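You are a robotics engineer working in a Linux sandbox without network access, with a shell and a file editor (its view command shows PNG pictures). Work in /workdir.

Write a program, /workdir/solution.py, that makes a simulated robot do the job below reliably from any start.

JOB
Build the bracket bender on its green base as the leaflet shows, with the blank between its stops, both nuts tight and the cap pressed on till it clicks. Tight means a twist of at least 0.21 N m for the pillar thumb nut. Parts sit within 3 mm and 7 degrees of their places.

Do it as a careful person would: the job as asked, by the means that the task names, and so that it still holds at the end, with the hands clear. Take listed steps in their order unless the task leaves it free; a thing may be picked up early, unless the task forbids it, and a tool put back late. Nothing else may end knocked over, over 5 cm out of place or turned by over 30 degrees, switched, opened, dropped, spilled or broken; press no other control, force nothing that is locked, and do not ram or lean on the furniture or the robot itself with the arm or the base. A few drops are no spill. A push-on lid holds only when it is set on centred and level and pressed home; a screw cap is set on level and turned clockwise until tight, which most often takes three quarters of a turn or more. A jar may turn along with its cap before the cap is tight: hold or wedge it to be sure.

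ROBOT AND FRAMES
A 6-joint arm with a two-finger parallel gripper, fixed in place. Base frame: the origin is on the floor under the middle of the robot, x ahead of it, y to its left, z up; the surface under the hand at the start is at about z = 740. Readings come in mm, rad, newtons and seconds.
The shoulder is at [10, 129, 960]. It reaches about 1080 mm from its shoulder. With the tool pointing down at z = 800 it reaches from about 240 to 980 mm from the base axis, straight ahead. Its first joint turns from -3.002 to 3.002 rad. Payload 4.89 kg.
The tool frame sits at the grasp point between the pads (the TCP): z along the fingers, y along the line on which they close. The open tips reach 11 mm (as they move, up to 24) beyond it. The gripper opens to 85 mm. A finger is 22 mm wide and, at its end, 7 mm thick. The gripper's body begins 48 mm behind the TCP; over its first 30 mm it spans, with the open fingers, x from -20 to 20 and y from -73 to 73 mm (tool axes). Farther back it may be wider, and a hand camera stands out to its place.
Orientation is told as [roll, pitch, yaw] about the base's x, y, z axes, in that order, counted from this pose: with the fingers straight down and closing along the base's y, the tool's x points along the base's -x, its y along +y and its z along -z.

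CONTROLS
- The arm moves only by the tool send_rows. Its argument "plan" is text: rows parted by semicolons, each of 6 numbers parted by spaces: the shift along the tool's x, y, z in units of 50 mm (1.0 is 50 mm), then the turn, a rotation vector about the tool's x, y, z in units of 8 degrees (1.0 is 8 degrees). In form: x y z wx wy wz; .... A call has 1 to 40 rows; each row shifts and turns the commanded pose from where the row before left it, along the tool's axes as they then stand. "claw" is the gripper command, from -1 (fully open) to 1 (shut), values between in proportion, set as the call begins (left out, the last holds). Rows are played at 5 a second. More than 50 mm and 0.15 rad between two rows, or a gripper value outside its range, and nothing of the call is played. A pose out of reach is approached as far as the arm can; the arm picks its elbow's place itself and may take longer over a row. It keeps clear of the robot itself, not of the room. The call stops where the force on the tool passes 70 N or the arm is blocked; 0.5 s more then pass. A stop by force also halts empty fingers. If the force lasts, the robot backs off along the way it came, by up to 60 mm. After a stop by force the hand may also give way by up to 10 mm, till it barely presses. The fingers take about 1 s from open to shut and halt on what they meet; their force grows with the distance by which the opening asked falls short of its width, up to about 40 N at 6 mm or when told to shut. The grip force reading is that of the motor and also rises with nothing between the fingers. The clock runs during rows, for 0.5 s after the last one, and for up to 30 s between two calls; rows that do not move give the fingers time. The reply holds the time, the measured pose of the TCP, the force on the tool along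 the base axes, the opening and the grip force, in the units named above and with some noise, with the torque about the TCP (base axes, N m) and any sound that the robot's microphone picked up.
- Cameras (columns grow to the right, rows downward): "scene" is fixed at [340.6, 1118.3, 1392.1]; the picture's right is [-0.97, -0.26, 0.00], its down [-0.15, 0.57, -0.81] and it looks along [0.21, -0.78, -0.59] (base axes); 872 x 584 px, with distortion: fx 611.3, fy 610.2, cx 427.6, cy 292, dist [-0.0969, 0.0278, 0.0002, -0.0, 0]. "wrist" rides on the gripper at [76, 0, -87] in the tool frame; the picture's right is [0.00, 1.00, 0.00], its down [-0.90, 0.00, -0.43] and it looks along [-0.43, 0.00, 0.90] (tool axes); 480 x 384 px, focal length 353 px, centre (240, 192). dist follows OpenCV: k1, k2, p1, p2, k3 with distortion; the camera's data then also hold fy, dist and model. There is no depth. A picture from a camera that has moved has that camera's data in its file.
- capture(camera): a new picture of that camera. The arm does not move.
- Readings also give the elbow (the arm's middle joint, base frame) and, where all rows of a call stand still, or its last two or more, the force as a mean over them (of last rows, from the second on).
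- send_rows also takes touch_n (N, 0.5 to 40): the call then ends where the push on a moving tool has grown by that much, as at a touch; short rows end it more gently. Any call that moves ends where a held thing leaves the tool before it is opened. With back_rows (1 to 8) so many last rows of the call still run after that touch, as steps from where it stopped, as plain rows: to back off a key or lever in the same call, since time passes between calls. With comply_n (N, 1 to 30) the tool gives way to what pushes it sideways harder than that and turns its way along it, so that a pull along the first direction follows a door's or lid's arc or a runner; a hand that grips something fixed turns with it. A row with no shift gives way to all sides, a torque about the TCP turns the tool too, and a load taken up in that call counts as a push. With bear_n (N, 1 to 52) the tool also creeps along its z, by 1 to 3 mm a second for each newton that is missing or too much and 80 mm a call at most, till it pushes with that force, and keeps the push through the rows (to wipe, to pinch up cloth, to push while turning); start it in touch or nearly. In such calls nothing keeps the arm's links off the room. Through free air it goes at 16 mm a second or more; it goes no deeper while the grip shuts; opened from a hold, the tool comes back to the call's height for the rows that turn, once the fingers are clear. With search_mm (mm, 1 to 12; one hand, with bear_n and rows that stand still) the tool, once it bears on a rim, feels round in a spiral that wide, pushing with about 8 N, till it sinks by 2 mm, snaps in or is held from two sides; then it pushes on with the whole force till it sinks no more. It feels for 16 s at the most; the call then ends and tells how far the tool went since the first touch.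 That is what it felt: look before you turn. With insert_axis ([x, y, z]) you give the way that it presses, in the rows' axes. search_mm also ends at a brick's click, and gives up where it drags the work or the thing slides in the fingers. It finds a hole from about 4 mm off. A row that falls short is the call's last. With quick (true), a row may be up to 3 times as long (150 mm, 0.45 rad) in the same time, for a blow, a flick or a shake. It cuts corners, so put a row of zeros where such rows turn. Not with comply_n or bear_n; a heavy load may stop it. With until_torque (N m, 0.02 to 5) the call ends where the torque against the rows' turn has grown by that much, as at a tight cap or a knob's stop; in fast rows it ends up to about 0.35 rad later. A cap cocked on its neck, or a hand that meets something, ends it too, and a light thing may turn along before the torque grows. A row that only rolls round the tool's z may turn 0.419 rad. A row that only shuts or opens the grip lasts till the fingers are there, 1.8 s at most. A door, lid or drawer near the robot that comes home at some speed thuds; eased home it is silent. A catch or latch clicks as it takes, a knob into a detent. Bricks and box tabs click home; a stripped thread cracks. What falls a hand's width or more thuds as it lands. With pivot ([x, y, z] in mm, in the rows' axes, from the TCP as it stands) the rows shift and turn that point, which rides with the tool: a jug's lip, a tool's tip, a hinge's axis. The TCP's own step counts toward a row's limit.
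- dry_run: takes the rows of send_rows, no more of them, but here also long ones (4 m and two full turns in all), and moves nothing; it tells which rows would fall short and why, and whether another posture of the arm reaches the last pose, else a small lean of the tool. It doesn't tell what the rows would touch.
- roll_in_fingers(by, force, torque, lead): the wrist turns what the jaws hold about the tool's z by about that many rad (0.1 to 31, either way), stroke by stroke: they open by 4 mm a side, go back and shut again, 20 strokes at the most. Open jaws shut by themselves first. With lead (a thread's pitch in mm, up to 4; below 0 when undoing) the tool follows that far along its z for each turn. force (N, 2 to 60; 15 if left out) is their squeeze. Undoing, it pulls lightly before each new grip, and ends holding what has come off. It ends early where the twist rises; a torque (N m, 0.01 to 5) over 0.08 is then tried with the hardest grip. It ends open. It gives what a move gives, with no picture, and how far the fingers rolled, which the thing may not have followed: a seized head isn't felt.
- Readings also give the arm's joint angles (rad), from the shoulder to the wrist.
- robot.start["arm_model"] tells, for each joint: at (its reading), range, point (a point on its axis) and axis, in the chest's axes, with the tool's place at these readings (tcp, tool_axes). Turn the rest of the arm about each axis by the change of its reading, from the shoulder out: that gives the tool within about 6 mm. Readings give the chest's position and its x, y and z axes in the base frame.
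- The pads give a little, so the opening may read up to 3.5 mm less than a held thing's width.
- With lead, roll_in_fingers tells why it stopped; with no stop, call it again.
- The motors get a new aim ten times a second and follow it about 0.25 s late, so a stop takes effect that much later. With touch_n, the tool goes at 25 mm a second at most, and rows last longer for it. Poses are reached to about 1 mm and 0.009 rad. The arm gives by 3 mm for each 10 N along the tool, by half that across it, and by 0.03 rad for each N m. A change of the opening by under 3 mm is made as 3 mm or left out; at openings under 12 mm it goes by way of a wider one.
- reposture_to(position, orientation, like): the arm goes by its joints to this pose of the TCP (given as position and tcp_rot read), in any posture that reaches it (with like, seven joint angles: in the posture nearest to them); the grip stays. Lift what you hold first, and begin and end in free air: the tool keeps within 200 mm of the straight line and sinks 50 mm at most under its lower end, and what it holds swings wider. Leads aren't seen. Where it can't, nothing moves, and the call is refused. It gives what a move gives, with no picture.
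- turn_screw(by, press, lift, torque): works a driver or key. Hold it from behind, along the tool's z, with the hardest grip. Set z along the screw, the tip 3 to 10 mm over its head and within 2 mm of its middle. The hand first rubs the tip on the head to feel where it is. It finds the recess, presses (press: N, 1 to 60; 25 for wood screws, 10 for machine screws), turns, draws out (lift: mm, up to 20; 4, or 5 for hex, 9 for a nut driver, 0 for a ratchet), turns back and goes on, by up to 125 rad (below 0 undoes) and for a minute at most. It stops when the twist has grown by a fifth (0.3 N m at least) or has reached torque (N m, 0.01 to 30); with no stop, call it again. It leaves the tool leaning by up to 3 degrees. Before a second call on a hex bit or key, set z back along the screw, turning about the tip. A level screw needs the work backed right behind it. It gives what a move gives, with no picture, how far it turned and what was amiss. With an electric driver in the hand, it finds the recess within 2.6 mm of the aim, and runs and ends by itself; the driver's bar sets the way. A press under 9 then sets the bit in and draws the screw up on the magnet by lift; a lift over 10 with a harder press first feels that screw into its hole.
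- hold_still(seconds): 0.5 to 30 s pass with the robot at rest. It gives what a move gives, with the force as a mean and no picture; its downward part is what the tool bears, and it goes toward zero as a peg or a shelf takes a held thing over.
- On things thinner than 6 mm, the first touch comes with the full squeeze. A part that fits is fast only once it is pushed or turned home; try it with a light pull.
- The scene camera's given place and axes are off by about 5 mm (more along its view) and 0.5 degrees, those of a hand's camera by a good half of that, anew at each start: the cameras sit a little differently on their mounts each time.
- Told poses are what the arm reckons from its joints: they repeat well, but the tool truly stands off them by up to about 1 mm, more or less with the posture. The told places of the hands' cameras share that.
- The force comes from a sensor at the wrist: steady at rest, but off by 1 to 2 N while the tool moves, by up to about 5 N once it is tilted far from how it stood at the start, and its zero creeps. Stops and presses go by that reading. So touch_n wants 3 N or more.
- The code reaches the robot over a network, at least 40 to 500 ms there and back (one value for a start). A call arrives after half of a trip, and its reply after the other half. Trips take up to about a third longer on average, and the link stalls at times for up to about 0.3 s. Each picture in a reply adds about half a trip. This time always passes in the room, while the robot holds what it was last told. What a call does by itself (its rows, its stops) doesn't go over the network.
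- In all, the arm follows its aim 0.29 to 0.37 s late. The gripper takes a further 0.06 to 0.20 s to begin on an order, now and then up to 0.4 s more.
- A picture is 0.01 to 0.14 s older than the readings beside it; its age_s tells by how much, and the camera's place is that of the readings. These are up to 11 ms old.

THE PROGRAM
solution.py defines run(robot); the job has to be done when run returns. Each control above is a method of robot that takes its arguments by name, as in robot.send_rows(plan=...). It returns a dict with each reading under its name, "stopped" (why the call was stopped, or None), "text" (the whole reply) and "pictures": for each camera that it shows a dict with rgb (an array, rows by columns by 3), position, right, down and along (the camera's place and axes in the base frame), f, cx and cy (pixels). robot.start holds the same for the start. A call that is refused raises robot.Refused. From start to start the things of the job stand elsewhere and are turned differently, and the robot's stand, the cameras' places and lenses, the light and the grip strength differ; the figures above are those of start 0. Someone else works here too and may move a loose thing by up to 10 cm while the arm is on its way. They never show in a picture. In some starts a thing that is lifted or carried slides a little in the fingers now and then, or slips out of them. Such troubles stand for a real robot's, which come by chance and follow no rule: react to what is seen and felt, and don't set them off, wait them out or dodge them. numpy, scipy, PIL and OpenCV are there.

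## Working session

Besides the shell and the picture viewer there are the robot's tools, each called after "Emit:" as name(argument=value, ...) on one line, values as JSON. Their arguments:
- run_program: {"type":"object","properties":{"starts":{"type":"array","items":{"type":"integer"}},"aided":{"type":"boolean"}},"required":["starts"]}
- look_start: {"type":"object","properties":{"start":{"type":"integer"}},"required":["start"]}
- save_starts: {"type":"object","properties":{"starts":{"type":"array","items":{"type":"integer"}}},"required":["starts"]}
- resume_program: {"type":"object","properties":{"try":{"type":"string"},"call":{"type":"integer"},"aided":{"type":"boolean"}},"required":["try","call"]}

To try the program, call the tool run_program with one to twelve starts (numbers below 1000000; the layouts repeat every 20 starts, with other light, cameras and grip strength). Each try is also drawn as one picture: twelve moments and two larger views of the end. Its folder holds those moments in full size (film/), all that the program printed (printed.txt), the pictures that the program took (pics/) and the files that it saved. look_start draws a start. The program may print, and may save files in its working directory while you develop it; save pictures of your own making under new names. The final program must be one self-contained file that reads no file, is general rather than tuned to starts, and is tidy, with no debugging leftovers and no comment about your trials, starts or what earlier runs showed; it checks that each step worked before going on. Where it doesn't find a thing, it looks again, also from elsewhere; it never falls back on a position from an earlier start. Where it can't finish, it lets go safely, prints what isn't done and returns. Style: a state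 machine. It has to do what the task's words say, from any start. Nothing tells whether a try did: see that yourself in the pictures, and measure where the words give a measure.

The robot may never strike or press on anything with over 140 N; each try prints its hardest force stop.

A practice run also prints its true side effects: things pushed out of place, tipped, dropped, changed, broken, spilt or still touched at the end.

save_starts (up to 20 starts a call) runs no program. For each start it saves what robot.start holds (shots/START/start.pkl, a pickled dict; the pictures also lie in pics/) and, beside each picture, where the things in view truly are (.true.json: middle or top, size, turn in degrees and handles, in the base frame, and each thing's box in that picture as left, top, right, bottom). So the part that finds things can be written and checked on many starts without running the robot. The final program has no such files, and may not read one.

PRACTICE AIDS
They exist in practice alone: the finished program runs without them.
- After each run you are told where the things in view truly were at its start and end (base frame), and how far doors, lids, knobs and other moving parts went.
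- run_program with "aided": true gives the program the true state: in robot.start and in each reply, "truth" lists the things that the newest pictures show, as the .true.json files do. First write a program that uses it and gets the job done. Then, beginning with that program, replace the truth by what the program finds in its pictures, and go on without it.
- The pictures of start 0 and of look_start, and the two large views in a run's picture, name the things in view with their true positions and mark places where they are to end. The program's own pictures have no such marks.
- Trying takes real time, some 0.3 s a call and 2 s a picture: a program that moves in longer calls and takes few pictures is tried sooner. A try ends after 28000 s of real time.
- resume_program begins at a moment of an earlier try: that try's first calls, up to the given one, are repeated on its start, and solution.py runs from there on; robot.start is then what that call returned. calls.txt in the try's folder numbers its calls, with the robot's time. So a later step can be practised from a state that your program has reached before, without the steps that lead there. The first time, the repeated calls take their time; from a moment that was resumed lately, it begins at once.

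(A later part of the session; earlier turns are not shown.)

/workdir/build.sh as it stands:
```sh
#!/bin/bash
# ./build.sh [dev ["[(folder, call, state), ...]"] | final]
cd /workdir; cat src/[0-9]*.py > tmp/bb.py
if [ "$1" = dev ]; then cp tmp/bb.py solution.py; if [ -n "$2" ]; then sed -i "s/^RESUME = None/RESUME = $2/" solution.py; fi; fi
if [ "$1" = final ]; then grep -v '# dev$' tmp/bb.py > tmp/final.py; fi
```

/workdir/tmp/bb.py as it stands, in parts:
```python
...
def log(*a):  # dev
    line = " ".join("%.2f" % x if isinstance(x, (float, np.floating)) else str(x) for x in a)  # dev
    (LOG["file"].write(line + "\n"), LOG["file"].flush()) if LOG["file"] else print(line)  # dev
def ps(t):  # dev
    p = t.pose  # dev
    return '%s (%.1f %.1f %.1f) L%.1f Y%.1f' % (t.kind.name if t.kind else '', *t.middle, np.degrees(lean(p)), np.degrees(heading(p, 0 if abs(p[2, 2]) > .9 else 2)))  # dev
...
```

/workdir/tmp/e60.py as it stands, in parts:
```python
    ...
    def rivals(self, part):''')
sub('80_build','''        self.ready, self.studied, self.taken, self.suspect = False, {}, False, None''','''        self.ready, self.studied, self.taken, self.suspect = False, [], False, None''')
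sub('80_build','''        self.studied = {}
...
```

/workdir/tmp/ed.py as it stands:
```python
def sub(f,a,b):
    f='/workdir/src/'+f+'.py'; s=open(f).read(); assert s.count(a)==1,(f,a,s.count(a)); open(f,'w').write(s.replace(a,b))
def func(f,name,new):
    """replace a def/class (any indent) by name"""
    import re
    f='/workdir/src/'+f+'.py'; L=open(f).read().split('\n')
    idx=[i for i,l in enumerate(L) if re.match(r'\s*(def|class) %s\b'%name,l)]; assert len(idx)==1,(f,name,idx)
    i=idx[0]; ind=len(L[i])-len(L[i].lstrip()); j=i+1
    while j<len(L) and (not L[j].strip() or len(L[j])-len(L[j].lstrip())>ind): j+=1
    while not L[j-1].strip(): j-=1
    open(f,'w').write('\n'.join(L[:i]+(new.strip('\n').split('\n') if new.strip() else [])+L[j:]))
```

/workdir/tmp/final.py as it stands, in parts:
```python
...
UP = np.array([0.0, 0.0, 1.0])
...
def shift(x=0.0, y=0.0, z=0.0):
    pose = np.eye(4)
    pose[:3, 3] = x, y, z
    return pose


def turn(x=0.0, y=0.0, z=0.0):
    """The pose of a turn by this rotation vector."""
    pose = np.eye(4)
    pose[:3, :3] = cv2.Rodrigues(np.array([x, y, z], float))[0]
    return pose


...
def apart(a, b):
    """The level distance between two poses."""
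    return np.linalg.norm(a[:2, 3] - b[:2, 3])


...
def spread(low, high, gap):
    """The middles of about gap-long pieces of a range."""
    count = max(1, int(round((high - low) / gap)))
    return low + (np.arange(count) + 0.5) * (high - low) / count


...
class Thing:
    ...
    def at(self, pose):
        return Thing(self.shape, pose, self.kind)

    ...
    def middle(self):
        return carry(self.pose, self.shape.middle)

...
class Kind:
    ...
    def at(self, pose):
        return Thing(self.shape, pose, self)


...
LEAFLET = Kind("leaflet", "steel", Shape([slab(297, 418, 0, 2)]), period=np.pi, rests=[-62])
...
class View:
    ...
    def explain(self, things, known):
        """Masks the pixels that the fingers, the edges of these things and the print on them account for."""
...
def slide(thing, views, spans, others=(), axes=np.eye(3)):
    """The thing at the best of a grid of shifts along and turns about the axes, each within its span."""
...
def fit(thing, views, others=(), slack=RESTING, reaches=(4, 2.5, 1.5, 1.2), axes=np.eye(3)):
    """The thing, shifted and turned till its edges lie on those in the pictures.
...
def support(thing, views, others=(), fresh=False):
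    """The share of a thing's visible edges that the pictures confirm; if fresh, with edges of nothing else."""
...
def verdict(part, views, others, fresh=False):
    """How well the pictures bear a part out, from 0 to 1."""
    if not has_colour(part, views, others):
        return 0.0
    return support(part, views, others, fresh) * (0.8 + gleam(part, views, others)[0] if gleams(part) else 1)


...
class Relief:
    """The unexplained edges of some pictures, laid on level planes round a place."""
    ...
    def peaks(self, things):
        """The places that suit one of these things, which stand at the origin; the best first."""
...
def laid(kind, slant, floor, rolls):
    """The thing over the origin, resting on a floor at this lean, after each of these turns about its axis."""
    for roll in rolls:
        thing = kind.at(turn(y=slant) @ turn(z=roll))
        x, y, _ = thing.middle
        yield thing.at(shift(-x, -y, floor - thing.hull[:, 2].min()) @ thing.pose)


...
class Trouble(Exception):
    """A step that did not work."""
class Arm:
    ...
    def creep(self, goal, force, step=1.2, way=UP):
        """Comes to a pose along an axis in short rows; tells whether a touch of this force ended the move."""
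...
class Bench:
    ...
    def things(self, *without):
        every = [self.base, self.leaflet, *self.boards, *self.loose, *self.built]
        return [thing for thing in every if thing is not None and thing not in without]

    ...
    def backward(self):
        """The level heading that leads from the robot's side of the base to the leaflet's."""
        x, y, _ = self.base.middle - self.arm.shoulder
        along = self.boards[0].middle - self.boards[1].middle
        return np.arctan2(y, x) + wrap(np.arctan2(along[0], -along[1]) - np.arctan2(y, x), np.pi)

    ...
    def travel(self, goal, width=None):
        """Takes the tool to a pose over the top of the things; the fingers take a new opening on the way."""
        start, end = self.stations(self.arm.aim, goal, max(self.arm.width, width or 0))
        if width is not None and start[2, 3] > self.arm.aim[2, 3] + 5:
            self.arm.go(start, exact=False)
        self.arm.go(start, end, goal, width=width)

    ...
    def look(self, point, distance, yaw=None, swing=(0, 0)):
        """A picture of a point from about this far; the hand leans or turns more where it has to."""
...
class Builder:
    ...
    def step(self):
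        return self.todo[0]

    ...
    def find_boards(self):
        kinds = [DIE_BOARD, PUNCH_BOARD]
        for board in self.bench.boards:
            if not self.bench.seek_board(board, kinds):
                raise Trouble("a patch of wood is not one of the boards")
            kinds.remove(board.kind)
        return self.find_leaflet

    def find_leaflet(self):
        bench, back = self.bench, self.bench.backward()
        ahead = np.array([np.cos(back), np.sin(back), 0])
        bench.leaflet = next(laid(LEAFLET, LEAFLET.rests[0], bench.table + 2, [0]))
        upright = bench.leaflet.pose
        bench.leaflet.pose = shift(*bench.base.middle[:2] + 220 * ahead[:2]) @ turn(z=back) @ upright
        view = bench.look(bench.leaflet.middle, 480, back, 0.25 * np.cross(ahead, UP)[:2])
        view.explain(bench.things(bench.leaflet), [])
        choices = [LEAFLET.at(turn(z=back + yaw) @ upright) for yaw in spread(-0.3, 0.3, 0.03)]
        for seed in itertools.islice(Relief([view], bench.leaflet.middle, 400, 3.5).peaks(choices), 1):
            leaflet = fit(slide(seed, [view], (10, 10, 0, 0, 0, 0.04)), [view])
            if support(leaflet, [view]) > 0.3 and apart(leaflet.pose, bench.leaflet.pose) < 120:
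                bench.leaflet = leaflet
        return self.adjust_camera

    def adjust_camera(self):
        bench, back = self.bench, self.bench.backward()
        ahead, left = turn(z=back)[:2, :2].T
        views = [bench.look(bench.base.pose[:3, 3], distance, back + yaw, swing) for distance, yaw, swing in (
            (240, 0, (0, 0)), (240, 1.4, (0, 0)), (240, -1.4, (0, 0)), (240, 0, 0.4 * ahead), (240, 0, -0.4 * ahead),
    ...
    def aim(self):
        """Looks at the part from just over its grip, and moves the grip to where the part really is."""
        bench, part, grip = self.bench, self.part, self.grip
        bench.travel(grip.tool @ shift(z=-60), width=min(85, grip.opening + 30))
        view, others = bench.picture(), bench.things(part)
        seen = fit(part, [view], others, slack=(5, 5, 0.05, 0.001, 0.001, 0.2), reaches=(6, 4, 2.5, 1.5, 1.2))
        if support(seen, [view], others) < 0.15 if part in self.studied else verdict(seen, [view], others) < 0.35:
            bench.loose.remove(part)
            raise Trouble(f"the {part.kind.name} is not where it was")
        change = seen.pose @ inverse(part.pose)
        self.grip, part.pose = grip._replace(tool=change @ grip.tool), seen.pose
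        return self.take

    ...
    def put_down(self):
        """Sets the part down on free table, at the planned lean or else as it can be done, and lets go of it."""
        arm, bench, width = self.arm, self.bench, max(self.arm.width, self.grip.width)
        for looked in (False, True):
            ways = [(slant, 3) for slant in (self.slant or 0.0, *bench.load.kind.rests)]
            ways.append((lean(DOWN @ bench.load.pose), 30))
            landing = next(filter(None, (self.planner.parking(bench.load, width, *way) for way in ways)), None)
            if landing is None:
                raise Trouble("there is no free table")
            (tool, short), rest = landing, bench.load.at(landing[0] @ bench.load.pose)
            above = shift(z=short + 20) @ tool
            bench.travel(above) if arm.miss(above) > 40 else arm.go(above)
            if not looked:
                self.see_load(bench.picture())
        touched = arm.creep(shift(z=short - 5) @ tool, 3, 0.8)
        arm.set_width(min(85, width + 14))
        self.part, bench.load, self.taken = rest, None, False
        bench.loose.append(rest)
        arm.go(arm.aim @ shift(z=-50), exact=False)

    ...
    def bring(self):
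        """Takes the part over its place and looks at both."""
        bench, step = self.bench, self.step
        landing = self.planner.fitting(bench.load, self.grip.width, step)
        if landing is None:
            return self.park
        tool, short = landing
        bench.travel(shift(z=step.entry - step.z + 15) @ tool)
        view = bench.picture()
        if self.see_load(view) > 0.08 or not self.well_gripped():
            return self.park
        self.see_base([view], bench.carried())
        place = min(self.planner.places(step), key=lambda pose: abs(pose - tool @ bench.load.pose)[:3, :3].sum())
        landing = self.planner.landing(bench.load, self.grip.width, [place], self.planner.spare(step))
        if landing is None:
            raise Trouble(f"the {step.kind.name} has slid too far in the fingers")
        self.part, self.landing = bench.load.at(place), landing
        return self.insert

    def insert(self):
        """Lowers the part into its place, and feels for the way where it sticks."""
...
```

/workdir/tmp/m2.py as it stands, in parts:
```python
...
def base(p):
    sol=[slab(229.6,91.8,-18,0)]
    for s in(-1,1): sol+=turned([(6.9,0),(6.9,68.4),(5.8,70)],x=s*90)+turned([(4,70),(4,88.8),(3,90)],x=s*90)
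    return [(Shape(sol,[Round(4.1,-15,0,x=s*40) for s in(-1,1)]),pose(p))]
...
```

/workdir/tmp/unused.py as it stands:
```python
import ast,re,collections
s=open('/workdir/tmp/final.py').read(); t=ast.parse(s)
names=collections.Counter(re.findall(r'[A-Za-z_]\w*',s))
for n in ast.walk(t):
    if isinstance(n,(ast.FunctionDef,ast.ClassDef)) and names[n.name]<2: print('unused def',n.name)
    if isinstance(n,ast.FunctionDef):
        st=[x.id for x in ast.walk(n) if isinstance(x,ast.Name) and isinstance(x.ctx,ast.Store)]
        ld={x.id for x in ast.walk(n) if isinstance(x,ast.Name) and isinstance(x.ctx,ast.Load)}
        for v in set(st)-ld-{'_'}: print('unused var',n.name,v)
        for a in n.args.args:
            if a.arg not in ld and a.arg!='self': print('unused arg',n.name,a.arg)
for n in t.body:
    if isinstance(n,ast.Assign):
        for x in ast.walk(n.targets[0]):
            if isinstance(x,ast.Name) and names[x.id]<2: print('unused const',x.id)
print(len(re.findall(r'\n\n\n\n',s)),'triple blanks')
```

```bash
cd /workdir && cat > tmp/e61.py <<'E'
import sys; sys.path.insert(0,'/workdir/tmp')
from ed import *
func('80_build','find_leaflet','''
    def find_leaflet(self):
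        """Finds the leaflet, which the arm must not touch; till then the space behind the base is kept out of."""
        bench, back = self.bench, self.bench.backward()
        ahead = np.array([np.cos(back), np.sin(back), 0])
        upright = next(laid(LEAFLET, LEAFLET.rests[0], bench.table + 2, [0])).pose
        bench.leaflet = LEAFLET.at(shift(*bench.base.middle[:2] + 220 * ahead[:2]) @ turn(z=back) @ upright)
        choices = [LEAFLET.at(turn(z=back + yaw) @ upright) for yaw in spread(-0.3, 0.3, 0.03)]
        for side in (0, -0.4, 0.4):
            view = bench.look(bench.leaflet.middle, 480, back + side, 0.25 * np.cross(ahead, UP)[:2])
            view.explain(bench.things(bench.leaflet), [])
            for seed in itertools.islice(Relief([view], bench.leaflet.middle, 400, 3.5).peaks(choices), 1):
                leaflet = fit(slide(seed, [view], (10, 10, 0, 0, 0, 0.04)), [view])
                log("  leaflet", ps(leaflet), support(leaflet, [view]), apart(leaflet.pose, bench.leaflet.pose))  # dev
                if support(leaflet, [view]) > 0.3 and apart(leaflet.pose, bench.leaflet.pose) < 180:
                    bench.leaflet = leaflet
                    return self.adjust_camera
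        raise Trouble("the leaflet is not in sight")
''')
sub('80_build','''        touched = arm.creep(shift(z=short - 5) @ tool, 3, 0.8)
        log("  parked", touched, ps(rest)''','''        arm.creep(shift(z=short - 5) @ tool, 3, 0.8)
        log("  parked", arm.reply["stopped"] is not None, ps(rest)''')
sub('80_build','''        tool, short = landing
        bench.travel(shift(z=step.entry''','''        tool, _ = landing
        bench.travel(shift(z=step.entry''')
sub('80_build','''        if support(seen, [view], others) < 0.15 if part in self.studied else verdict(seen, [view], others) < 0.35:
''','''        measure, least = (support, 0.15) if part in self.studied else (verdict, 0.35)
        if measure(seen, [view], others) < least:
''')
E
python tmp/e61.py && ./build.sh final && python tmp/unused.py && ./build.sh dev && python tmp/lint.py; awk 'length>120' tmp/final.py | wc -l; cat tmp/lint.py; cat tmp/t84.py; sed -n 82,302p tmp/final.py | head -0
```

```text
unused arg outline eye
0 triple blanks
0
# crude check for undefined names / attributes in the built file
import ast,builtins,sys,re
src=open('/workdir/tmp/bb.py').read(); T=ast.parse(src); sys.path.insert(0,'/workdir/tmp'); import bb
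def names(n): return {x.id for x in ast.walk(n) if isinstance(x,ast.Name) and isinstance(x.ctx,ast.Store)}|{a.arg for x in ast.walk(n) if isinstance(x,ast.arguments) for a in x.args+x.kwonlyargs+[y for y in (x.vararg,x.kwarg) if y]}|{x.name for x in ast.walk(n) if isinstance(x,(ast.FunctionDef,ast.ExceptHandler))}
F=[n for n in T.body if isinstance(n,ast.FunctionDef)]+[m for n in T.body if isinstance(n,ast.ClassDef) for m in n.body if isinstance(m,ast.FunctionDef)]
for f in F:
    for x in ast.walk(f):
        if isinstance(x,ast.Name) and x.id not in names(f) and not hasattr(bb,x.id) and not hasattr(builtins,x.id): print('undefined',x.id,'in',f.name)
A={x.attr for x in ast.walk(T) if isinstance(x,ast.Attribute) and isinstance(x.ctx,ast.Store)}|{f.name for f in F}
for x in ast.walk(T):
    if isinstance(x,ast.Attribute) and isinstance(x.value,(ast.Name,ast.Attribute)) and getattr(x.value,'id',getattr(x.value,'attr','')) in('self','arm','bench','planner','view') and x.attr not in A: print('attr',x.attr,x.lineno)
for f in F:
    if len(re.findall(r'\b%s\b'%f.name,src))<2 and f.name[:2]!='__': print('unused',f.name)
from ts import *
import bb
def at(folder,call,name):
    f=open('/workdir/runs/%s/states.pkl'%folder,'rb'); k=0
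    while True:
        n,s,d=pickle.load(f)
        if s==name:
            if n==call: break
            k+=1
    return state(folder,name,k)
def before(folder,line):
    L=open('../runs/%s/log.txt'%folder).read().split('\n')
    i=line-1
    while not L[i].startswith('CHOOSE'): i-=1
    return at(folder,int(re.search(r'call=(\d+)',L[i]).group(1)),'choose')
if __name__=='__main__':
    b=before('021_start212',493); p=b.part; bench=b.bench
    board=[x for x in bench.boards if x.kind is PUNCH_BOARD][0]
    print((inverse(board.pose)@p.pose).round(2))
    for tool,frame,width,pose in side_grips(p,0):
        print((inverse(board.pose)@tool)[:3,3].round(1),width,holds(p.kind,frame,tool,width),bench.allows(tool),[round(bench.room(tool,w,p),1) for w in (width,width+5,width+9)],round(p.distance(carry(tool,hand_points(round(width+5))[0])).min(),1))
    G=b.planner.grips(p,side_grips(p,0)); print(len(G))
    for g,l in G: print(b.planner.fitting(l,g.width,b.step) is not None, b.planner.parking(l,g.width,0.0,0) is not None)
```

```bash
cd /workdir && ./build.sh final && cp tmp/final.py solution.py && cp tmp/final.py tmp/final_028.py && python -c "
import importlib.util as u
s=u.spec_from_file_location('s','solution.py'); m=u.module_from_spec(s); s.loader.exec_module(m); print(m.run, len(m.STEPS))"; grep -c "# dev" solution.py; md5sum solution.py
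```

```text
<function run at 0x7fb44ed0b740> 19
0
40399da5c4ff1e8ab526d729235a6881  solution.py
```

Emit:
run_program(starts=[500,501,502,504,506,507,509,511,512,514,516,519])

```text
start 500: the program ran to its end; ended at 1537 s after 556 calls; force stops 0; side effects: none; picture: runs/028_start500/film.png
truly, at the start (base frame, mm): bender base middle [600.0, 325.0, 794.0], turned -90.0 degrees; channel die middle [677.0, 559.0, 761.0], turned -85.0 degrees; scribed bracket blank middle [609.0, 553.0, 762.0], turned -85.0 degrees; punch plate middle [672.0, 50.0, 763.0], turned -90.0 degrees; forming punch middle [586.0, 173.0, 776.0], turned 83.0 degrees; steel dowel middle [552.0, 552.0, 764.0], turned -123.0 degrees; blank stop middle [538.0, 519.0, 763.0], turned -85.0 degrees; spring seat middle [537.0, 694.0, 759.0], turned -85.0 degrees; urethane spring middle [615.0, 720.0, 771.0], turned 69.0 degrees; guide bush middle [541.0, 88.0, 759.0], turned -72.0 degrees; pillar washer middle [526.0, 8.0, 759.0], turned -90.0 degrees; steel dowel middle [595.0, 460.0, 744.0], turned 173.0 degrees; blank stop middle [536.0, 450.0, 744.0], turned 93.0 degrees; spring seat middle [542.0, 642.0, 759.0], turned -85.0 degrees; urethane spring middle [688.0, 689.0, 771.0], turned 42.0 degrees; guide bush middle [598.0, 64.0, 759.0], turned -90.0 degrees
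truly, at the end (base frame, mm): bender base middle [600.0, 325.0, 794.0], turned -90.0 degrees; channel die middle [599.0, 325.0, 770.0], turned -90.0 degrees; scribed bracket blank middle [599.0, 324.0, 783.0], turned -90.0 degrees; punch plate middle [600.0, 325.0, 814.0], turned 90.0 degrees; forming punch middle [599.0, 325.0, 815.0], turned 90.0 degrees; spring seat middle [600.0, 415.0, 760.0], turned -58.0 degrees; urethane spring middle [600.0, 415.0, 785.0], turned 62.0 degrees; guide bush middle [600.0, 235.0, 818.0], turned -49.0 degrees; pillar washer middle [600.0, 415.0, 830.0], turned -29.0 degrees; urethane spring middle [599.0, 235.0, 785.0], turned 35.0 degrees; guide bush middle [600.0, 415.0, 818.0], turned -59.0 degrees; pillar washer middle [599.0, 236.0, 830.0], turned -60.0 degrees; striking cap middle [600.0, 325.0, 842.0], turned 21.0 degrees; pillar thumb nut middle [600.0, 415.0, 840.0], turned -100.0 degrees; pillar thumb nut middle [600.0, 235.0, 840.0], turned -126.0 degrees; bender leaflet middle [852.0, 312.0, 873.0], turned -92.0 degrees
check: the plate is not in its place
The bender is built: both nuts are tight and the cap has clicked.

start 501: the program ran to its end; ended at 1628 s after 560 calls; force stops 0; side effects: none; picture: runs/028_start501/film.png
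truly, at the start (base frame, mm): bender base middle [650.0, -175.0, 794.0], turned -90.0 degrees; channel die middle [742.0, 51.0, 761.0], turned -91.0 degrees; scribed bracket blank middle [674.0, 52.0, 762.0], turned -91.0 degrees; punch plate middle [722.0, -441.0, 763.0], turned -91.0 degrees; forming punch middle [650.0, -355.0, 776.0], turned -91.0 degrees; steel dowel middle [714.0, 220.0, 764.0], turned 148.0 degrees; blank stop middle [599.0, 26.0, 763.0], turned -91.0 degrees; spring seat middle [618.0, 200.0, 759.0], turned -91.0 degrees; urethane spring middle [687.0, 185.0, 771.0], turned -91.0 degrees; guide bush middle [516.0, -567.0, 752.0], turned -45.0 degrees; pillar washer middle [575.0, -480.0, 759.0], turned -91.0 degrees; steel dowel middle [619.0, 81.0, 764.0], turned -117.0 degrees; blank stop middle [598.0, -4.0, 763.0], turned -91.0 degrees; spring seat middle [616.0, 148.0, 759.0], turned -91.0 degrees; urethane spring middle [772.0, 198.0, 771.0], turned -148.0 degrees; guide bush middle [648.0, -426.0, 759.0], turned -91.0 degrees
truly, at the end (base frame, mm): bender base middle [650.0, -175.0, 794.0], turned -90.0 degrees; channel die middle [650.0, -174.0, 770.0], turned -90.0 degrees; scribed bracket blank middle [649.0, -174.0, 783.0], turned -90.0 degrees; punch plate middle [651.0, -175.0, 814.0], turned -90.0 degrees; forming punch middle [650.0, -175.0, 815.0], turned -90.0 degrees; guide bush middle [650.0, -85.0, 818.0], turned -93.0 degrees; pillar washer middle [651.0, -85.0, 830.0], turned -62.0 degrees; guide bush middle [650.0, -265.0, 818.0], turned -73.0 degrees; pillar washer middle [650.0, -265.0, 830.0], turned -73.0 degrees; striking cap middle [650.0, -175.0, 842.0], turned -50.0 degrees; pillar thumb nut middle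 [650.0, -85.0, 840.0], turned -93.0 degrees; pillar thumb nut middle [650.0, -265.0, 840.0], turned -139.0 degrees; bender leaflet middle [910.0, -175.0, 873.0], turned -90.0 degrees; punch parts board middle [650.0, -440.0, 752.0], turned -91.0 degrees; die parts board middle [677.0, 100.0, 752.0], turned -91.0 degrees
take: the bush does not come up
bring: the arm did not arrive (stopped in row 4: the held thing left the tool)
The bender is built: both nuts are tight and the cap has clicked.

start 502: the program ran to its end; ended at 1289 s after 411 calls; force stops 0; side effects: none; picture: runs/028_start502/film.png
truly, at the start (base frame, mm): bender base middle [609.0, 368.0, 794.0], turned -175.0 degrees; channel die middle [663.0, 557.0, 761.0], turned -84.0 degrees; scribed bracket blank middle [595.0, 550.0, 762.0], turned -84.0 degrees; punch plate middle [672.0, 50.0, 763.0], turned -90.0 degrees; forming punch middle [631.0, 208.0, 767.0], turned -172.0 degrees; steel dowel middle [648.0, 653.0, 764.0], turned -156.0 degrees; blank stop middle [525.0, 514.0, 763.0], turned -84.0 degrees; spring seat middle [520.0, 689.0, 759.0], turned -84.0 degrees; urethane spring middle [591.0, 683.0, 771.0], turned -84.0 degrees; guide bush middle [525.0, 110.0, 759.0], turned -67.0 degrees; pillar washer middle [526.0, 8.0, 759.0], turned -90.0 degrees; steel dowel middle [521.0, 601.0, 764.0], turned -44.0 degrees; blank stop middle [528.0, 484.0, 763.0], turned -84.0 degrees; spring seat middle [526.0, 637.0, 759.0], turned -84.0 degrees; urethane spring middle [651.0, 710.0, 771.0], turned 81.0 degrees; guide bush middle [598.0, 64.0, 759.0], turned -90.0 degrees
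truly, at the end (base frame, mm): bender base middle [609.0, 368.0, 794.0], turned -175.0 degrees; channel die middle [608.0, 367.0, 770.0], turned -175.0 degrees; punch plate middle [609.0, 368.0, 814.0], turned 5.0 degrees; forming punch middle [609.0, 368.0, 815.0], turned -176.0 degrees; guide bush middle [519.0, 360.0, 818.0], turned -47.0 degrees; pillar washer middle [698.0, 375.0, 830.0], turned -63.0 degrees; spring seat middle [520.0, 360.0, 760.0], turned -103.0 degrees; guide bush middle [699.0, 375.0, 818.0], turned -66.0 degrees; pillar washer middle [520.0, 360.0, 830.0], turned -57.0 degrees; striking cap middle [609.0, 368.0, 841.0], turned -51.0 degrees; pillar thumb nut middle [699.0, 375.0, 840.0], turned -126.0 degrees; pillar thumb nut middle [519.0, 360.0, 840.0], turned -112.0 degrees; bender leaflet middle [847.0, 265.0, 873.0], turned -88.0 degrees; die parts board middle [592.0, 598.0, 752.0], turned -84.0 degrees; punch parts board middle [600.0, 50.0, 752.0], turned -90.0 degrees
The bender is built: both nuts are tight and the cap has clicked.

start 504: the program ran to its end; ended at 1555 s after 514 calls; force stops 0; side effects: none; picture: runs/028_start504/film.png
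truly, at the start (base frame, mm): bender base middle [525.0, 453.0, 794.0], turned 40.0 degrees; channel die middle [399.0, 684.0, 761.0], turned -45.0 degrees; scribed bracket blank middle [351.0, 636.0, 762.0], turned -45.0 degrees; punch plate middle [753.0, 329.0, 763.0], turned -44.0 degrees; forming punch middle [641.0, 335.0, 776.0], turned -44.0 degrees; steel dowel middle [315.0, 740.0, 764.0], turned -103.0 degrees; blank stop middle [318.0, 564.0, 763.0], turned -45.0 degrees; spring seat middle [205.0, 697.0, 759.0], turned -45.0 degrees; urethane spring middle [198.0, 780.0, 755.0], turned 51.0 degrees; guide bush middle [631.0, 252.0, 759.0], turned 97.0 degrees; pillar washer middle [682.0, 195.0, 759.0], turned -44.0 degrees; steel dowel middle [298.0, 692.0, 764.0], turned 42.0 degrees; blank stop middle [339.0, 543.0, 763.0], turned -45.0 degrees; spring seat middle [242.0, 660.0, 759.0], turned -45.0 degrees; urethane spring middle [251.0, 830.0, 755.0], turned -137.0 degrees; guide bush middle [692.0, 286.0, 759.0], turned -44.0 degrees
truly, at the end (base frame, mm): bender base middle [525.0, 453.0, 794.0], turned 40.0 degrees; channel die middle [524.0, 453.0, 770.0], turned -140.0 degrees; scribed bracket blank middle [524.0, 454.0, 783.0], turned -140.0 degrees; punch plate middle [525.0, 453.0, 814.0], turned 39.0 degrees; forming punch middle [525.0, 454.0, 815.0], turned -141.0 degrees; guide bush middle [456.0, 396.0, 818.0], turned 113.0 degrees; pillar washer middle [595.0, 511.0, 830.0], turned -5.0 degrees; guide bush middle [595.0, 511.0, 818.0], turned -15.0 degrees; pillar washer middle [456.0, 396.0, 830.0], turned -37.0 degrees; striking cap middle [525.0, 454.0, 841.0], turned -66.0 degrees; pillar thumb nut middle [595.0, 511.0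, 840.0], turned -70.0 degrees; pillar thumb nut middle [456.0, 396.0, 840.0], turned -95.0 degrees; bender leaflet middle [734.0, 597.0, 873.0], turned -45.0 degrees; punch parts board middle [703.0, 278.0, 752.0], turned -44.0 degrees; die parts board middle [318.0, 672.0, 752.0], turned -45.0 degrees
take: the fingers did not shut on the spring
The bender is built: both nuts are tight and the cap has clicked.

start 506: the program ran to its end; ended at 1476 s after 459 calls; force stops 0; side effects: none; picture: runs/028_start506/film.png
truly, at the start (base frame, mm): bender base middle [595.0, 241.0, 794.0], turned 48.0 degrees; channel die middle [673.0, 452.0, 761.0], turned -93.0 degrees; scribed bracket blank middle [606.0, 455.0, 762.0], turned -93.0 degrees; punch plate middle [672.0, -50.0, 763.0], turned -90.0 degrees; forming punch middle [585.0, 122.0, 765.0], turned -179.0 degrees; steel dowel middle [584.0, 573.0, 764.0], turned 19.0 degrees; spring seat middle [552.0, 604.0, 759.0], turned -93.0 degrees; urethane spring middle [685.0, 658.0, 755.0], turned -8.0 degrees; guide bush middle [526.0, -36.0, 759.0], turned -90.0 degrees; pillar washer middle [526.0, -92.0, 759.0], turned -90.0 degrees; steel dowel middle [500.0, 602.0, 764.0], turned 144.0 degrees; spring seat middle [550.0, 552.0, 759.0], turned -93.0 degrees; urethane spring middle [682.0, 585.0, 771.0], turned -93.0 degrees; guide bush middle [598.0, -36.0, 759.0], turned -90.0 degrees; pillar washer middle [598.0, -92.0, 759.0], turned -90.0 degrees; striking cap middle [539.0, 19.0, 760.0], turned -71.0 degrees
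truly, at the end (base frame, mm): bender base middle [595.0, 241.0, 794.0], turned 48.0 degrees; channel die middle [595.0, 241.0, 770.0], turned -132.0 degrees; scribed bracket blank middle [595.0, 241.0, 783.0], turned -132.0 degrees; punch plate middle [595.0, 241.0, 814.0], turned 48.0 degrees; forming punch middle [595.0, 241.0, 815.0], turned -132.0 degrees; guide bush middle [655.0, 308.0, 818.0], turned -53.0 degrees; pillar washer middle [655.0, 308.0, 830.0], turned -50.0 degrees; guide bush middle [535.0, 174.0, 818.0], turned -70.0 degrees; pillar washer middle [535.0, 174.0, 830.0], turned -64.0 degrees; striking cap middle [595.0, 241.0, 841.0], turned -37.0 degrees; pillar thumb nut middle [655.0, 308.0, 840.0], turned 56.0 degrees; pillar thumb nut middle [535.0, 174.0, 840.0], turned -116.0 degrees; bender leaflet middle [859.0, 229.0, 873.0], turned -91.0 degrees; die parts board middle [610.0, 503.0, 752.0], turned -93.0 degrees; punch parts board middle [600.0, -50.0, 752.0], turned -90.0 degrees
bring: the arm did not arrive (stopped in row 31: the held thing left the tool)
The bender is built: both nuts are tight and the cap has clicked.

start 507: the program ran to its end; ended at 1204 s after 411 calls; force stops 0; side effects: none; picture: runs/028_start507/film.png
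truly, at the start (base frame, mm): bender base middle [600.0, 75.0, 794.0], turned -90.0 degrees; channel die middle [682.0, 302.0, 761.0], turned -88.0 degrees; scribed bracket blank middle [614.0, 300.0, 762.0], turned -88.0 degrees; punch plate middle [667.0, -192.0, 763.0], turned -91.0 degrees; forming punch middle [595.0, -106.0, 776.0], turned -91.0 degrees; steel dowel middle [651.0, 464.0, 764.0], turned 83.0 degrees; blank stop middle [541.0, 270.0, 763.0], turned -88.0 degrees; spring seat middle [550.0, 444.0, 759.0], turned -88.0 degrees; urethane spring middle [701.0, 419.0, 771.0], turned -40.0 degrees; guide bush middle [522.0, -176.0, 759.0], turned -91.0 degrees; pillar washer middle [521.0, -232.0, 759.0], turned -91.0 degrees; steel dowel middle [594.0, 467.0, 764.0], turned -167.0 degrees; blank stop middle [542.0, 240.0, 763.0], turned -88.0 degrees; spring seat middle [552.0, 393.0, 759.0], turned -88.0 degrees; urethane spring middle [466.0, 474.0, 754.0], turned 71.0 degrees; guide bush middle [594.0, -177.0, 759.0], turned -91.0 degrees
truly, at the end (base frame, mm): bender base middle [600.0, 75.0, 794.0], turned -90.0 degrees; channel die middle [600.0, 76.0, 770.0], turned 90.0 degrees; scribed bracket blank middle [600.0, 75.0, 783.0], turned 90.0 degrees; punch plate middle [600.0, 74.0, 814.0], turned -90.0 degrees; forming punch middle [600.0, 74.0, 815.0], turned -90.0 degrees; guide bush middle [600.0, 165.0, 818.0], turned -58.0 degrees; pillar washer middle [600.0, 165.0, 830.0], turned -49.0 degrees; guide bush middle [600.0, -15.0, 818.0], turned -72.0 degrees; pillar washer middle [600.0, -15.0, 830.0], turned -67.0 degrees; striking cap middle [600.0, 74.0, 841.0], turned 106.0 degrees; pillar thumb nut middle [600.0, 165.0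, 840.0], turned -106.0 degrees; pillar thumb nut middle [600.0, -15.0, 840.0], turned -137.0 degrees; bender leaflet middle [854.0, 47.0, 873.0], turned -92.0 degrees; punch parts board middle [595.0, -191.0, 752.0], turned -91.0 degrees; die parts board middle [615.0, 348.0, 752.0], turned -88.0 degrees
The bender is built: both nuts are tight and the cap has clicked.

start 509: the program ran to its end; ended at 1745 s after 577 calls; force stops 0; side effects: none; picture: runs/028_start509/film.png
truly, at the start (base frame, mm): bender base middle [592.0, 356.0, 794.0], turned -139.0 degrees; channel die middle [666.0, 602.0, 761.0], turned -90.0 degrees; scribed bracket blank middle [598.0, 602.0, 762.0], turned -90.0 degrees; punch plate middle [672.0, 100.0, 763.0], turned -90.0 degrees; forming punch middle [598.0, 185.0, 776.0], turned -90.0 degrees; steel dowel middle [612.0, 687.0, 764.0], turned -141.0 degrees; blank stop middle [524.0, 574.0, 763.0], turned -90.0 degrees; spring seat middle [538.0, 748.0, 759.0], turned -90.0 degrees; urethane spring middle [608.0, 735.0, 771.0], turned -90.0 degrees; guide bush middle [526.0, 114.0, 759.0], turned -90.0 degrees; pillar washer middle [526.0, 58.0, 759.0], turned -90.0 degrees; steel dowel middle [496.0, 747.0, 764.0], turned -11.0 degrees; blank stop middle [524.0, 544.0, 763.0], turned -90.0 degrees; spring seat middle [538.0, 696.0, 759.0], turned -90.0 degrees; urethane spring middle [665.0, 814.0, 754.0], turned 2.0 degrees; guide bush middle [598.0, 114.0, 759.0], turned -90.0 degrees
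truly, at the end (base frame, mm): bender base middle [592.0, 356.0, 794.0], turned -139.0 degrees; channel die middle [592.0, 355.0, 770.0], turned -139.0 degrees; scribed bracket blank middle [593.0, 356.0, 783.0], turned -139.0 degrees; punch plate middle [592.0, 356.0, 814.0], turned 41.0 degrees; forming punch middle [593.0, 356.0, 815.0], turned -139.0 degrees; spring seat middle [660.0, 415.0, 760.0], turned -100.0 degrees; urethane spring middle [524.0, 297.0, 785.0], turned -117.0 degrees; guide bush middle [660.0, 415.0, 818.0], turned -64.0 degrees; pillar washer middle [660.0, 415.0, 830.0], turned -55.0 degrees; spring seat middle [524.0, 297.0, 760.0], turned -109.0 degrees; urethane spring middle [660.0, 415.0, 785.0], turned -33.0 degrees; guide bush middle [524.0, 297.0, 818.0], turned -77.0 degrees; pillar washer middle [524.0, 297.0, 830.0], turned -114.0 degrees; striking cap middle [593.0, 356.0, 842.0], turned -71.0 degrees; pillar thumb nut middle [660.0, 415.0, 840.0], turned -121.0 degrees; pillar thumb nut middle [524.0, 297.0, 840.0], turned -109.0 degrees
bring: the arm did not arrive (stopped in row 4: the held thing left the tool)
slide_out: the die is not where it was
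slide_out: the die is not where it was
slide_out: the die is not where it was
slide_out: the die is not where it was
The bender is built: both nuts are tight and the cap has clicked.

start 511: the program ran to its end; ended at 1603 s after 560 calls; force stops 0; side effects: none; picture: runs/028_start511/film.png
truly, at the start (base frame, mm): bender base middle [610.0, 357.0, 794.0], turned -10.0 degrees; channel die middle [673.0, 558.0, 761.0], turned -94.0 degrees; scribed bracket blank middle [605.0, 562.0, 762.0], turned -94.0 degrees; punch plate middle [672.0, 50.0, 763.0], turned -90.0 degrees; forming punch middle [547.0, 196.0, 767.0], turned -100.0 degrees; steel dowel middle [658.0, 645.0, 764.0], turned 127.0 degrees; spring seat middle [556.0, 712.0, 759.0], turned -94.0 degrees; urethane spring middle [505.0, 716.0, 771.0], turned -178.0 degrees; guide bush middle [526.0, 64.0, 759.0], turned -90.0 degrees; pillar washer middle [526.0, 8.0, 759.0], turned -90.0 degrees; steel dowel middle [592.0, 664.0, 764.0], turned -12.0 degrees; blank stop middle [544.0, 473.0, 744.0], turned 175.0 degrees; spring seat middle [552.0, 660.0, 759.0], turned -94.0 degrees; urethane spring middle [694.0, 713.0, 771.0], turned 110.0 degrees; guide bush middle [598.0, 64.0, 759.0], turned -90.0 degrees; pillar washer middle [598.0, 8.0, 759.0], turned -90.0 degrees
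truly, at the end (base frame, mm): bender base middle [610.0, 357.0, 794.0], turned -10.0 degrees; channel die middle [609.0, 357.0, 770.0], turned 170.0 degrees; scribed bracket blank middle [610.0, 357.0, 783.0], turned 171.0 degrees; punch plate middle [609.0, 357.0, 814.0], turned -10.0 degrees; forming punch middle [609.0, 357.0, 815.0], turned -10.0 degrees; urethane spring middle [521.0, 372.0, 785.0], turned 152.0 degrees; guide bush middle [521.0, 373.0, 818.0], turned -55.0 degrees; pillar washer middle [521.0, 373.0, 830.0], turned -56.0 degrees; guide bush middle [699.0, 342.0, 818.0], turned -66.0 degrees; pillar washer middle [699.0, 342.0, 830.0], turned -56.0 degrees; striking cap middle [609.0, 357.0, 842.0], turned -65.0 degrees; pillar thumb nut middle [521.0, 373.0, 840.0], turned -117.0 degrees; pillar thumb nut middle [699.0, 342.0, 840.0], turned -107.0 degrees; bender leaflet middle [850.0, 303.0, 873.0], turned -89.0 degrees; die parts board middle [611.0, 610.0, 752.0], turned -94.0 degrees; punch parts board middle [600.0, 50.0, 752.0], turned -90.0 degrees
bring: the arm did not arrive (stopped in row 7: the held thing left the tool)
The bender is built: both nuts are tight and the cap has clicked.

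start 512: the program ran to its end; ended at 1755 s after 607 calls; force stops 0; side effects: none; picture: runs/028_start512/film.png
truly, at the start (base frame, mm): bender base middle [600.0, 175.0, 794.0], turned -90.0 degrees; channel die middle [666.0, 402.0, 761.0], turned -90.0 degrees; scribed bracket blank middle [598.0, 402.0, 762.0], turned -90.0 degrees; punch plate middle [672.0, -100.0, 763.0], turned -90.0 degrees; forming punch middle [598.0, -15.0, 776.0], turned -90.0 degrees; steel dowel middle [487.0, 563.0, 764.0], turned -26.0 degrees; blank stop middle [524.0, 374.0, 763.0], turned -90.0 degrees; spring seat middle [538.0, 548.0, 759.0], turned -90.0 degrees; urethane spring middle [619.0, 616.0, 754.0], turned 3.0 degrees; guide bush middle [526.0, -86.0, 759.0], turned -90.0 degrees; pillar washer middle [526.0, -142.0, 759.0], turned -90.0 degrees; steel dowel middle [715.0, 318.0, 755.0], turned 103.0 degrees; blank stop middle [524.0, 344.0, 763.0], turned -90.0 degrees; spring seat middle [538.0, 496.0, 759.0], turned -90.0 degrees; urethane spring middle [687.0, 521.0, 771.0], turned 44.0 degrees; guide bush middle [578.0, -82.0, 759.0], turned -1.0 degrees
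truly, at the end (base frame, mm): bender base middle [600.0, 175.0, 794.0], turned -90.0 degrees; channel die middle [600.0, 175.0, 770.0], turned -91.0 degrees; scribed bracket blank middle [599.0, 176.0, 783.0], turned -91.0 degrees; punch plate middle [600.0, 176.0, 814.0], turned 90.0 degrees; forming punch middle [600.0, 176.0, 815.0], turned -91.0 degrees; spring seat middle [600.0, 266.0, 760.0], turned -62.0 degrees; urethane spring middle [600.0, 266.0, 785.0], turned -81.0 degrees; guide bush middle [600.0, 266.0, 818.0], turned -55.0 degrees; pillar washer middle [600.0, 266.0, 830.0], turned -55.0 degrees; spring seat middle [600.0, 85.0, 760.0], turned -61.0 degrees; urethane spring middle [600.0, 86.0, 785.0], turned -25.0 degrees; guide bush middle [600.0, 85.0, 818.0], turned -14.0 degrees; pillar washer middle [600.0, 86.0, 830.0], turned -61.0 degrees; striking cap middle [600.0, 176.0, 841.0], turned 149.0 degrees; pillar thumb nut middle [600.0, 265.0, 840.0], turned -107.0 degrees; pillar thumb nut middle [600.0, 85.0, 840.0], turned -113.0 degrees
insert: the bush does not go in
insert: the bush does not go in
insert: the bush does not go in
insert: the bush does not go in
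audit: the plate is no longer in its place
The bender is built: both nuts are tight and the cap has clicked.

start 514: the program ran to its end; ended at 1442 s after 475 calls; force stops 0; side effects: none; picture: runs/028_start514/film.png
truly, at the start (base frame, mm): bender base middle [650.0, 325.0, 794.0], turned -90.0 degrees; channel die middle [716.0, 552.0, 761.0], turned -90.0 degrees; scribed bracket blank middle [648.0, 552.0, 762.0], turned -90.0 degrees; punch plate middle [722.0, 50.0, 763.0], turned -90.0 degrees; forming punch middle [648.0, 135.0, 776.0], turned -90.0 degrees; steel dowel middle [648.0, 638.0, 764.0], turned 68.0 degrees; blank stop middle [574.0, 524.0, 763.0], turned -90.0 degrees; spring seat middle [588.0, 698.0, 759.0], turned -90.0 degrees; urethane spring middle [658.0, 685.0, 771.0], turned -90.0 degrees; guide bush middle [576.0, 64.0, 759.0], turned -90.0 degrees; pillar washer middle [576.0, 8.0, 759.0], turned -90.0 degrees; steel dowel middle [562.0, 456.0, 744.0], turned 173.0 degrees; blank stop middle [574.0, 494.0, 763.0], turned -90.0 degrees; spring seat middle [588.0, 646.0, 759.0], turned -90.0 degrees; urethane spring middle [685.0, 754.0, 755.0], turned -171.0 degrees; guide bush middle [648.0, 64.0, 759.0], turned -90.0 degrees
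truly, at the end (base frame, mm): bender base middle [650.0, 325.0, 794.0], turned -90.0 degrees; channel die middle [650.0, 325.0, 770.0], turned -90.0 degrees; scribed bracket blank middle [651.0, 324.0, 783.0], turned -90.0 degrees; punch plate middle [651.0, 325.0, 814.0], turned 90.0 degrees; forming punch middle [650.0, 325.0, 815.0], turned -90.0 degrees; spring seat middle [650.0, 415.0, 760.0], turned -60.0 degrees; urethane spring middle [650.0, 235.0, 785.0], turned -107.0 degrees; guide bush middle [650.0, 415.0, 818.0], turned -48.0 degrees; pillar washer middle [650.0, 415.0, 830.0], turned -48.0 degrees; spring seat middle [650.0, 235.0, 760.0], turned -55.0 degrees; urethane spring middle [650.0, 416.0, 785.0], turned 139.0 degrees; guide bush middle [650.0, 235.0, 818.0], turned -67.0 degrees; pillar washer middle [649.0, 235.0, 830.0], turned -81.0 degrees; striking cap middle [650.0, 325.0, 841.0], turned -137.0 degrees; pillar thumb nut middle [650.0, 415.0, 840.0], turned -120.0 degrees; pillar thumb nut middle [650.0, 235.0, 840.0], turned -119.0 degrees
The bender is built: both nuts are tight and the cap has clicked.

start 516: the program ran to its end; ended at 1883 s after 630 calls; force stops 0; side effects: none; picture: runs/028_start516/film.png
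truly, at the start (base frame, mm): bender base middle [600.0, 375.0, 794.0], turned -90.0 degrees; channel die middle [666.0, 602.0, 761.0], turned -90.0 degrees; scribed bracket blank middle [598.0, 602.0, 762.0], turned -90.0 degrees; punch plate middle [672.0, 100.0, 763.0], turned -90.0 degrees; forming punch middle [598.0, 185.0, 776.0], turned -90.0 degrees; steel dowel middle [561.0, 518.0, 755.0], turned -85.0 degrees; blank stop middle [524.0, 574.0, 763.0], turned -90.0 degrees; spring seat middle [538.0, 748.0, 759.0], turned -90.0 degrees; urethane spring middle [689.0, 816.0, 754.0], turned 179.0 degrees; guide bush middle [467.0, 4.0, 753.0], turned -32.0 degrees; pillar washer middle [526.0, 58.0, 759.0], turned -90.0 degrees; steel dowel middle [618.0, 676.0, 764.0], turned 175.0 degrees; blank stop middle [553.0, 534.0, 753.0], turned -170.0 degrees; spring seat middle [538.0, 696.0, 759.0], turned -90.0 degrees; urethane spring middle [660.0, 705.0, 771.0], turned 119.0 degrees; guide bush middle [598.0, 114.0, 759.0], turned -90.0 degrees
truly, at the end (base frame, mm): bender base middle [600.0, 375.0, 794.0], turned -90.0 degrees; channel die middle [601.0, 376.0, 770.0], turned -90.0 degrees; scribed bracket blank middle [600.0, 375.0, 783.0], turned -90.0 degrees; punch plate middle [600.0, 375.0, 814.0], turned 90.0 degrees; forming punch middle [601.0, 374.0, 815.0], turned -90.0 degrees; spring seat middle [600.0, 465.0, 760.0], turned -52.0 degrees; guide bush middle [600.0, 465.0, 818.0], turned 11.0 degrees; pillar washer middle [600.0, 465.0, 830.0], turned -44.0 degrees; guide bush middle [600.0, 285.0, 818.0], turned -80.0 degrees; pillar washer middle [600.0, 285.0, 830.0], turned -71.0 degrees; striking cap middle [601.0, 374.0, 842.0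], turned 138.0 degrees; pillar thumb nut middle [600.0, 465.0, 840.0], turned -120.0 degrees; pillar thumb nut middle [600.0, 285.0, 840.0], turned -126.0 degrees; bender leaflet middle [845.0, 391.0, 873.0], turned -94.0 degrees; die parts board middle [600.0, 650.0, 752.0], turned -90.0 degrees; punch parts board middle [600.0, 100.0, 752.0], turned -90.0 degrees
take: the fingers did not shut on the stop
take: the fingers did not shut on the stop
take: the stop does not come up
The bender is built: both nuts are tight and the cap has clicked.

start 519: the program ran to its end; ended at 1478 s after 484 calls; force stops 0; side effects: none; picture: runs/028_start519/film.png
truly, at the start (base frame, mm): bender base middle [659.0, 254.0, 794.0], turned 6.0 degrees; channel die middle [716.0, 552.0, 761.0], turned -90.0 degrees; scribed bracket blank middle [648.0, 552.0, 762.0], turned -90.0 degrees; punch plate middle [722.0, 50.0, 763.0], turned -90.0 degrees; forming punch middle [636.0, 151.0, 776.0], turned 165.0 degrees; steel dowel middle [505.0, 720.0, 755.0], turned -47.0 degrees; blank stop middle [574.0, 524.0, 763.0], turned -90.0 degrees; spring seat middle [588.0, 698.0, 759.0], turned -90.0 degrees; urethane spring middle [706.0, 769.0, 755.0], turned 3.0 degrees; guide bush middle [576.0, 64.0, 759.0], turned -90.0 degrees; pillar washer middle [576.0, 8.0, 759.0], turned -90.0 degrees; steel dowel middle [674.0, 656.0, 764.0], turned 86.0 degrees; blank stop middle [574.0, 494.0, 763.0], turned -90.0 degrees; spring seat middle [588.0, 646.0, 759.0], turned -90.0 degrees; urethane spring middle [635.0, 720.0, 771.0], turned -80.0 degrees; guide bush middle [648.0, 64.0, 759.0], turned -90.0 degrees
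truly, at the end (base frame, mm): bender base middle [659.0, 254.0, 794.0], turned 6.0 degrees; channel die middle [659.0, 254.0, 770.0], turned -174.0 degrees; scribed bracket blank middle [659.0, 254.0, 783.0], turned -174.0 degrees; punch plate middle [659.0, 254.0, 814.0], turned 6.0 degrees; forming punch middle [659.0, 255.0, 815.0], turned -174.0 degrees; guide bush middle [748.0, 263.0, 818.0], turned -77.0 degrees; pillar washer middle [748.0, 263.0, 830.0], turned -54.0 degrees; spring seat middle [569.0, 244.0, 760.0], turned -125.0 degrees; urethane spring middle [569.0, 244.0, 785.0], turned -125.0 degrees; guide bush middle [569.0, 245.0, 818.0], turned -79.0 degrees; pillar washer middle [569.0, 245.0, 830.0], turned -62.0 degrees; striking cap middle [659.0, 255.0, 842.0], turned -81.0 degrees; pillar thumb nut middle [749.0, 263.0, 840.0], turned -134.0 degrees; pillar thumb nut middle [569.0, 245.0, 840.0], turned -124.0 degrees; bender leaflet middle [916.0, 349.0, 873.0], turned -90.0 degrees; punch parts board middle [650.0, 50.0, 752.0], turned -90.0 degrees
bring: the arm did not arrive (stopped in row 5: the held thing left the tool)
The bender is built: both nuts are tight and the cap has clicked.
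```

```bash
cd /workdir; ls runs/028_start509 runs/028_start509/pics | head -24; ls runs/028_start509/pics | wc -l; head -12 runs/028_start509/calls.txt | cut -c1-200; cat runs/028_start509/pics/$(ls runs/028_start509/pics | grep json | sed -n 30p) | head -c 700
```

```text
runs/028_start509:
calls.txt
film
film.png
pics
printed.txt
solution.py

runs/028_start509/pics:
000_scene.json
000_scene.png
000_wrist.json
000_wrist.png
001_scene.json
001_scene.png
002_wrist.json
002_wrist.png
004_wrist.json
004_wrist.png
007_wrist.json
007_wrist.png
010_wrist.json
010_wrist.png
012_wrist.json
288
1 0.1 s capture
2 0.3 s capture
3 4.0 s send_rows
4 4.1 s capture
5 7.9 s send_rows
6 8.0 s capture
7 13.3 s send_rows
8 13.4 s capture
9 17.7 s send_rows
10 17.9 s capture
11 21.8 s send_rows
12 22.0 s capture
{"position": [559.9, 633.6, 938.2], "right": [-0.715, 0.6991, 0.0023], "down": [0.6326, 0.6455, 0.4279], "along": [0.2977, 0.3075, -0.9038], "f": 352.6, "cx": 240.0, "cy": 192.0, "age_s": 0.026}
```

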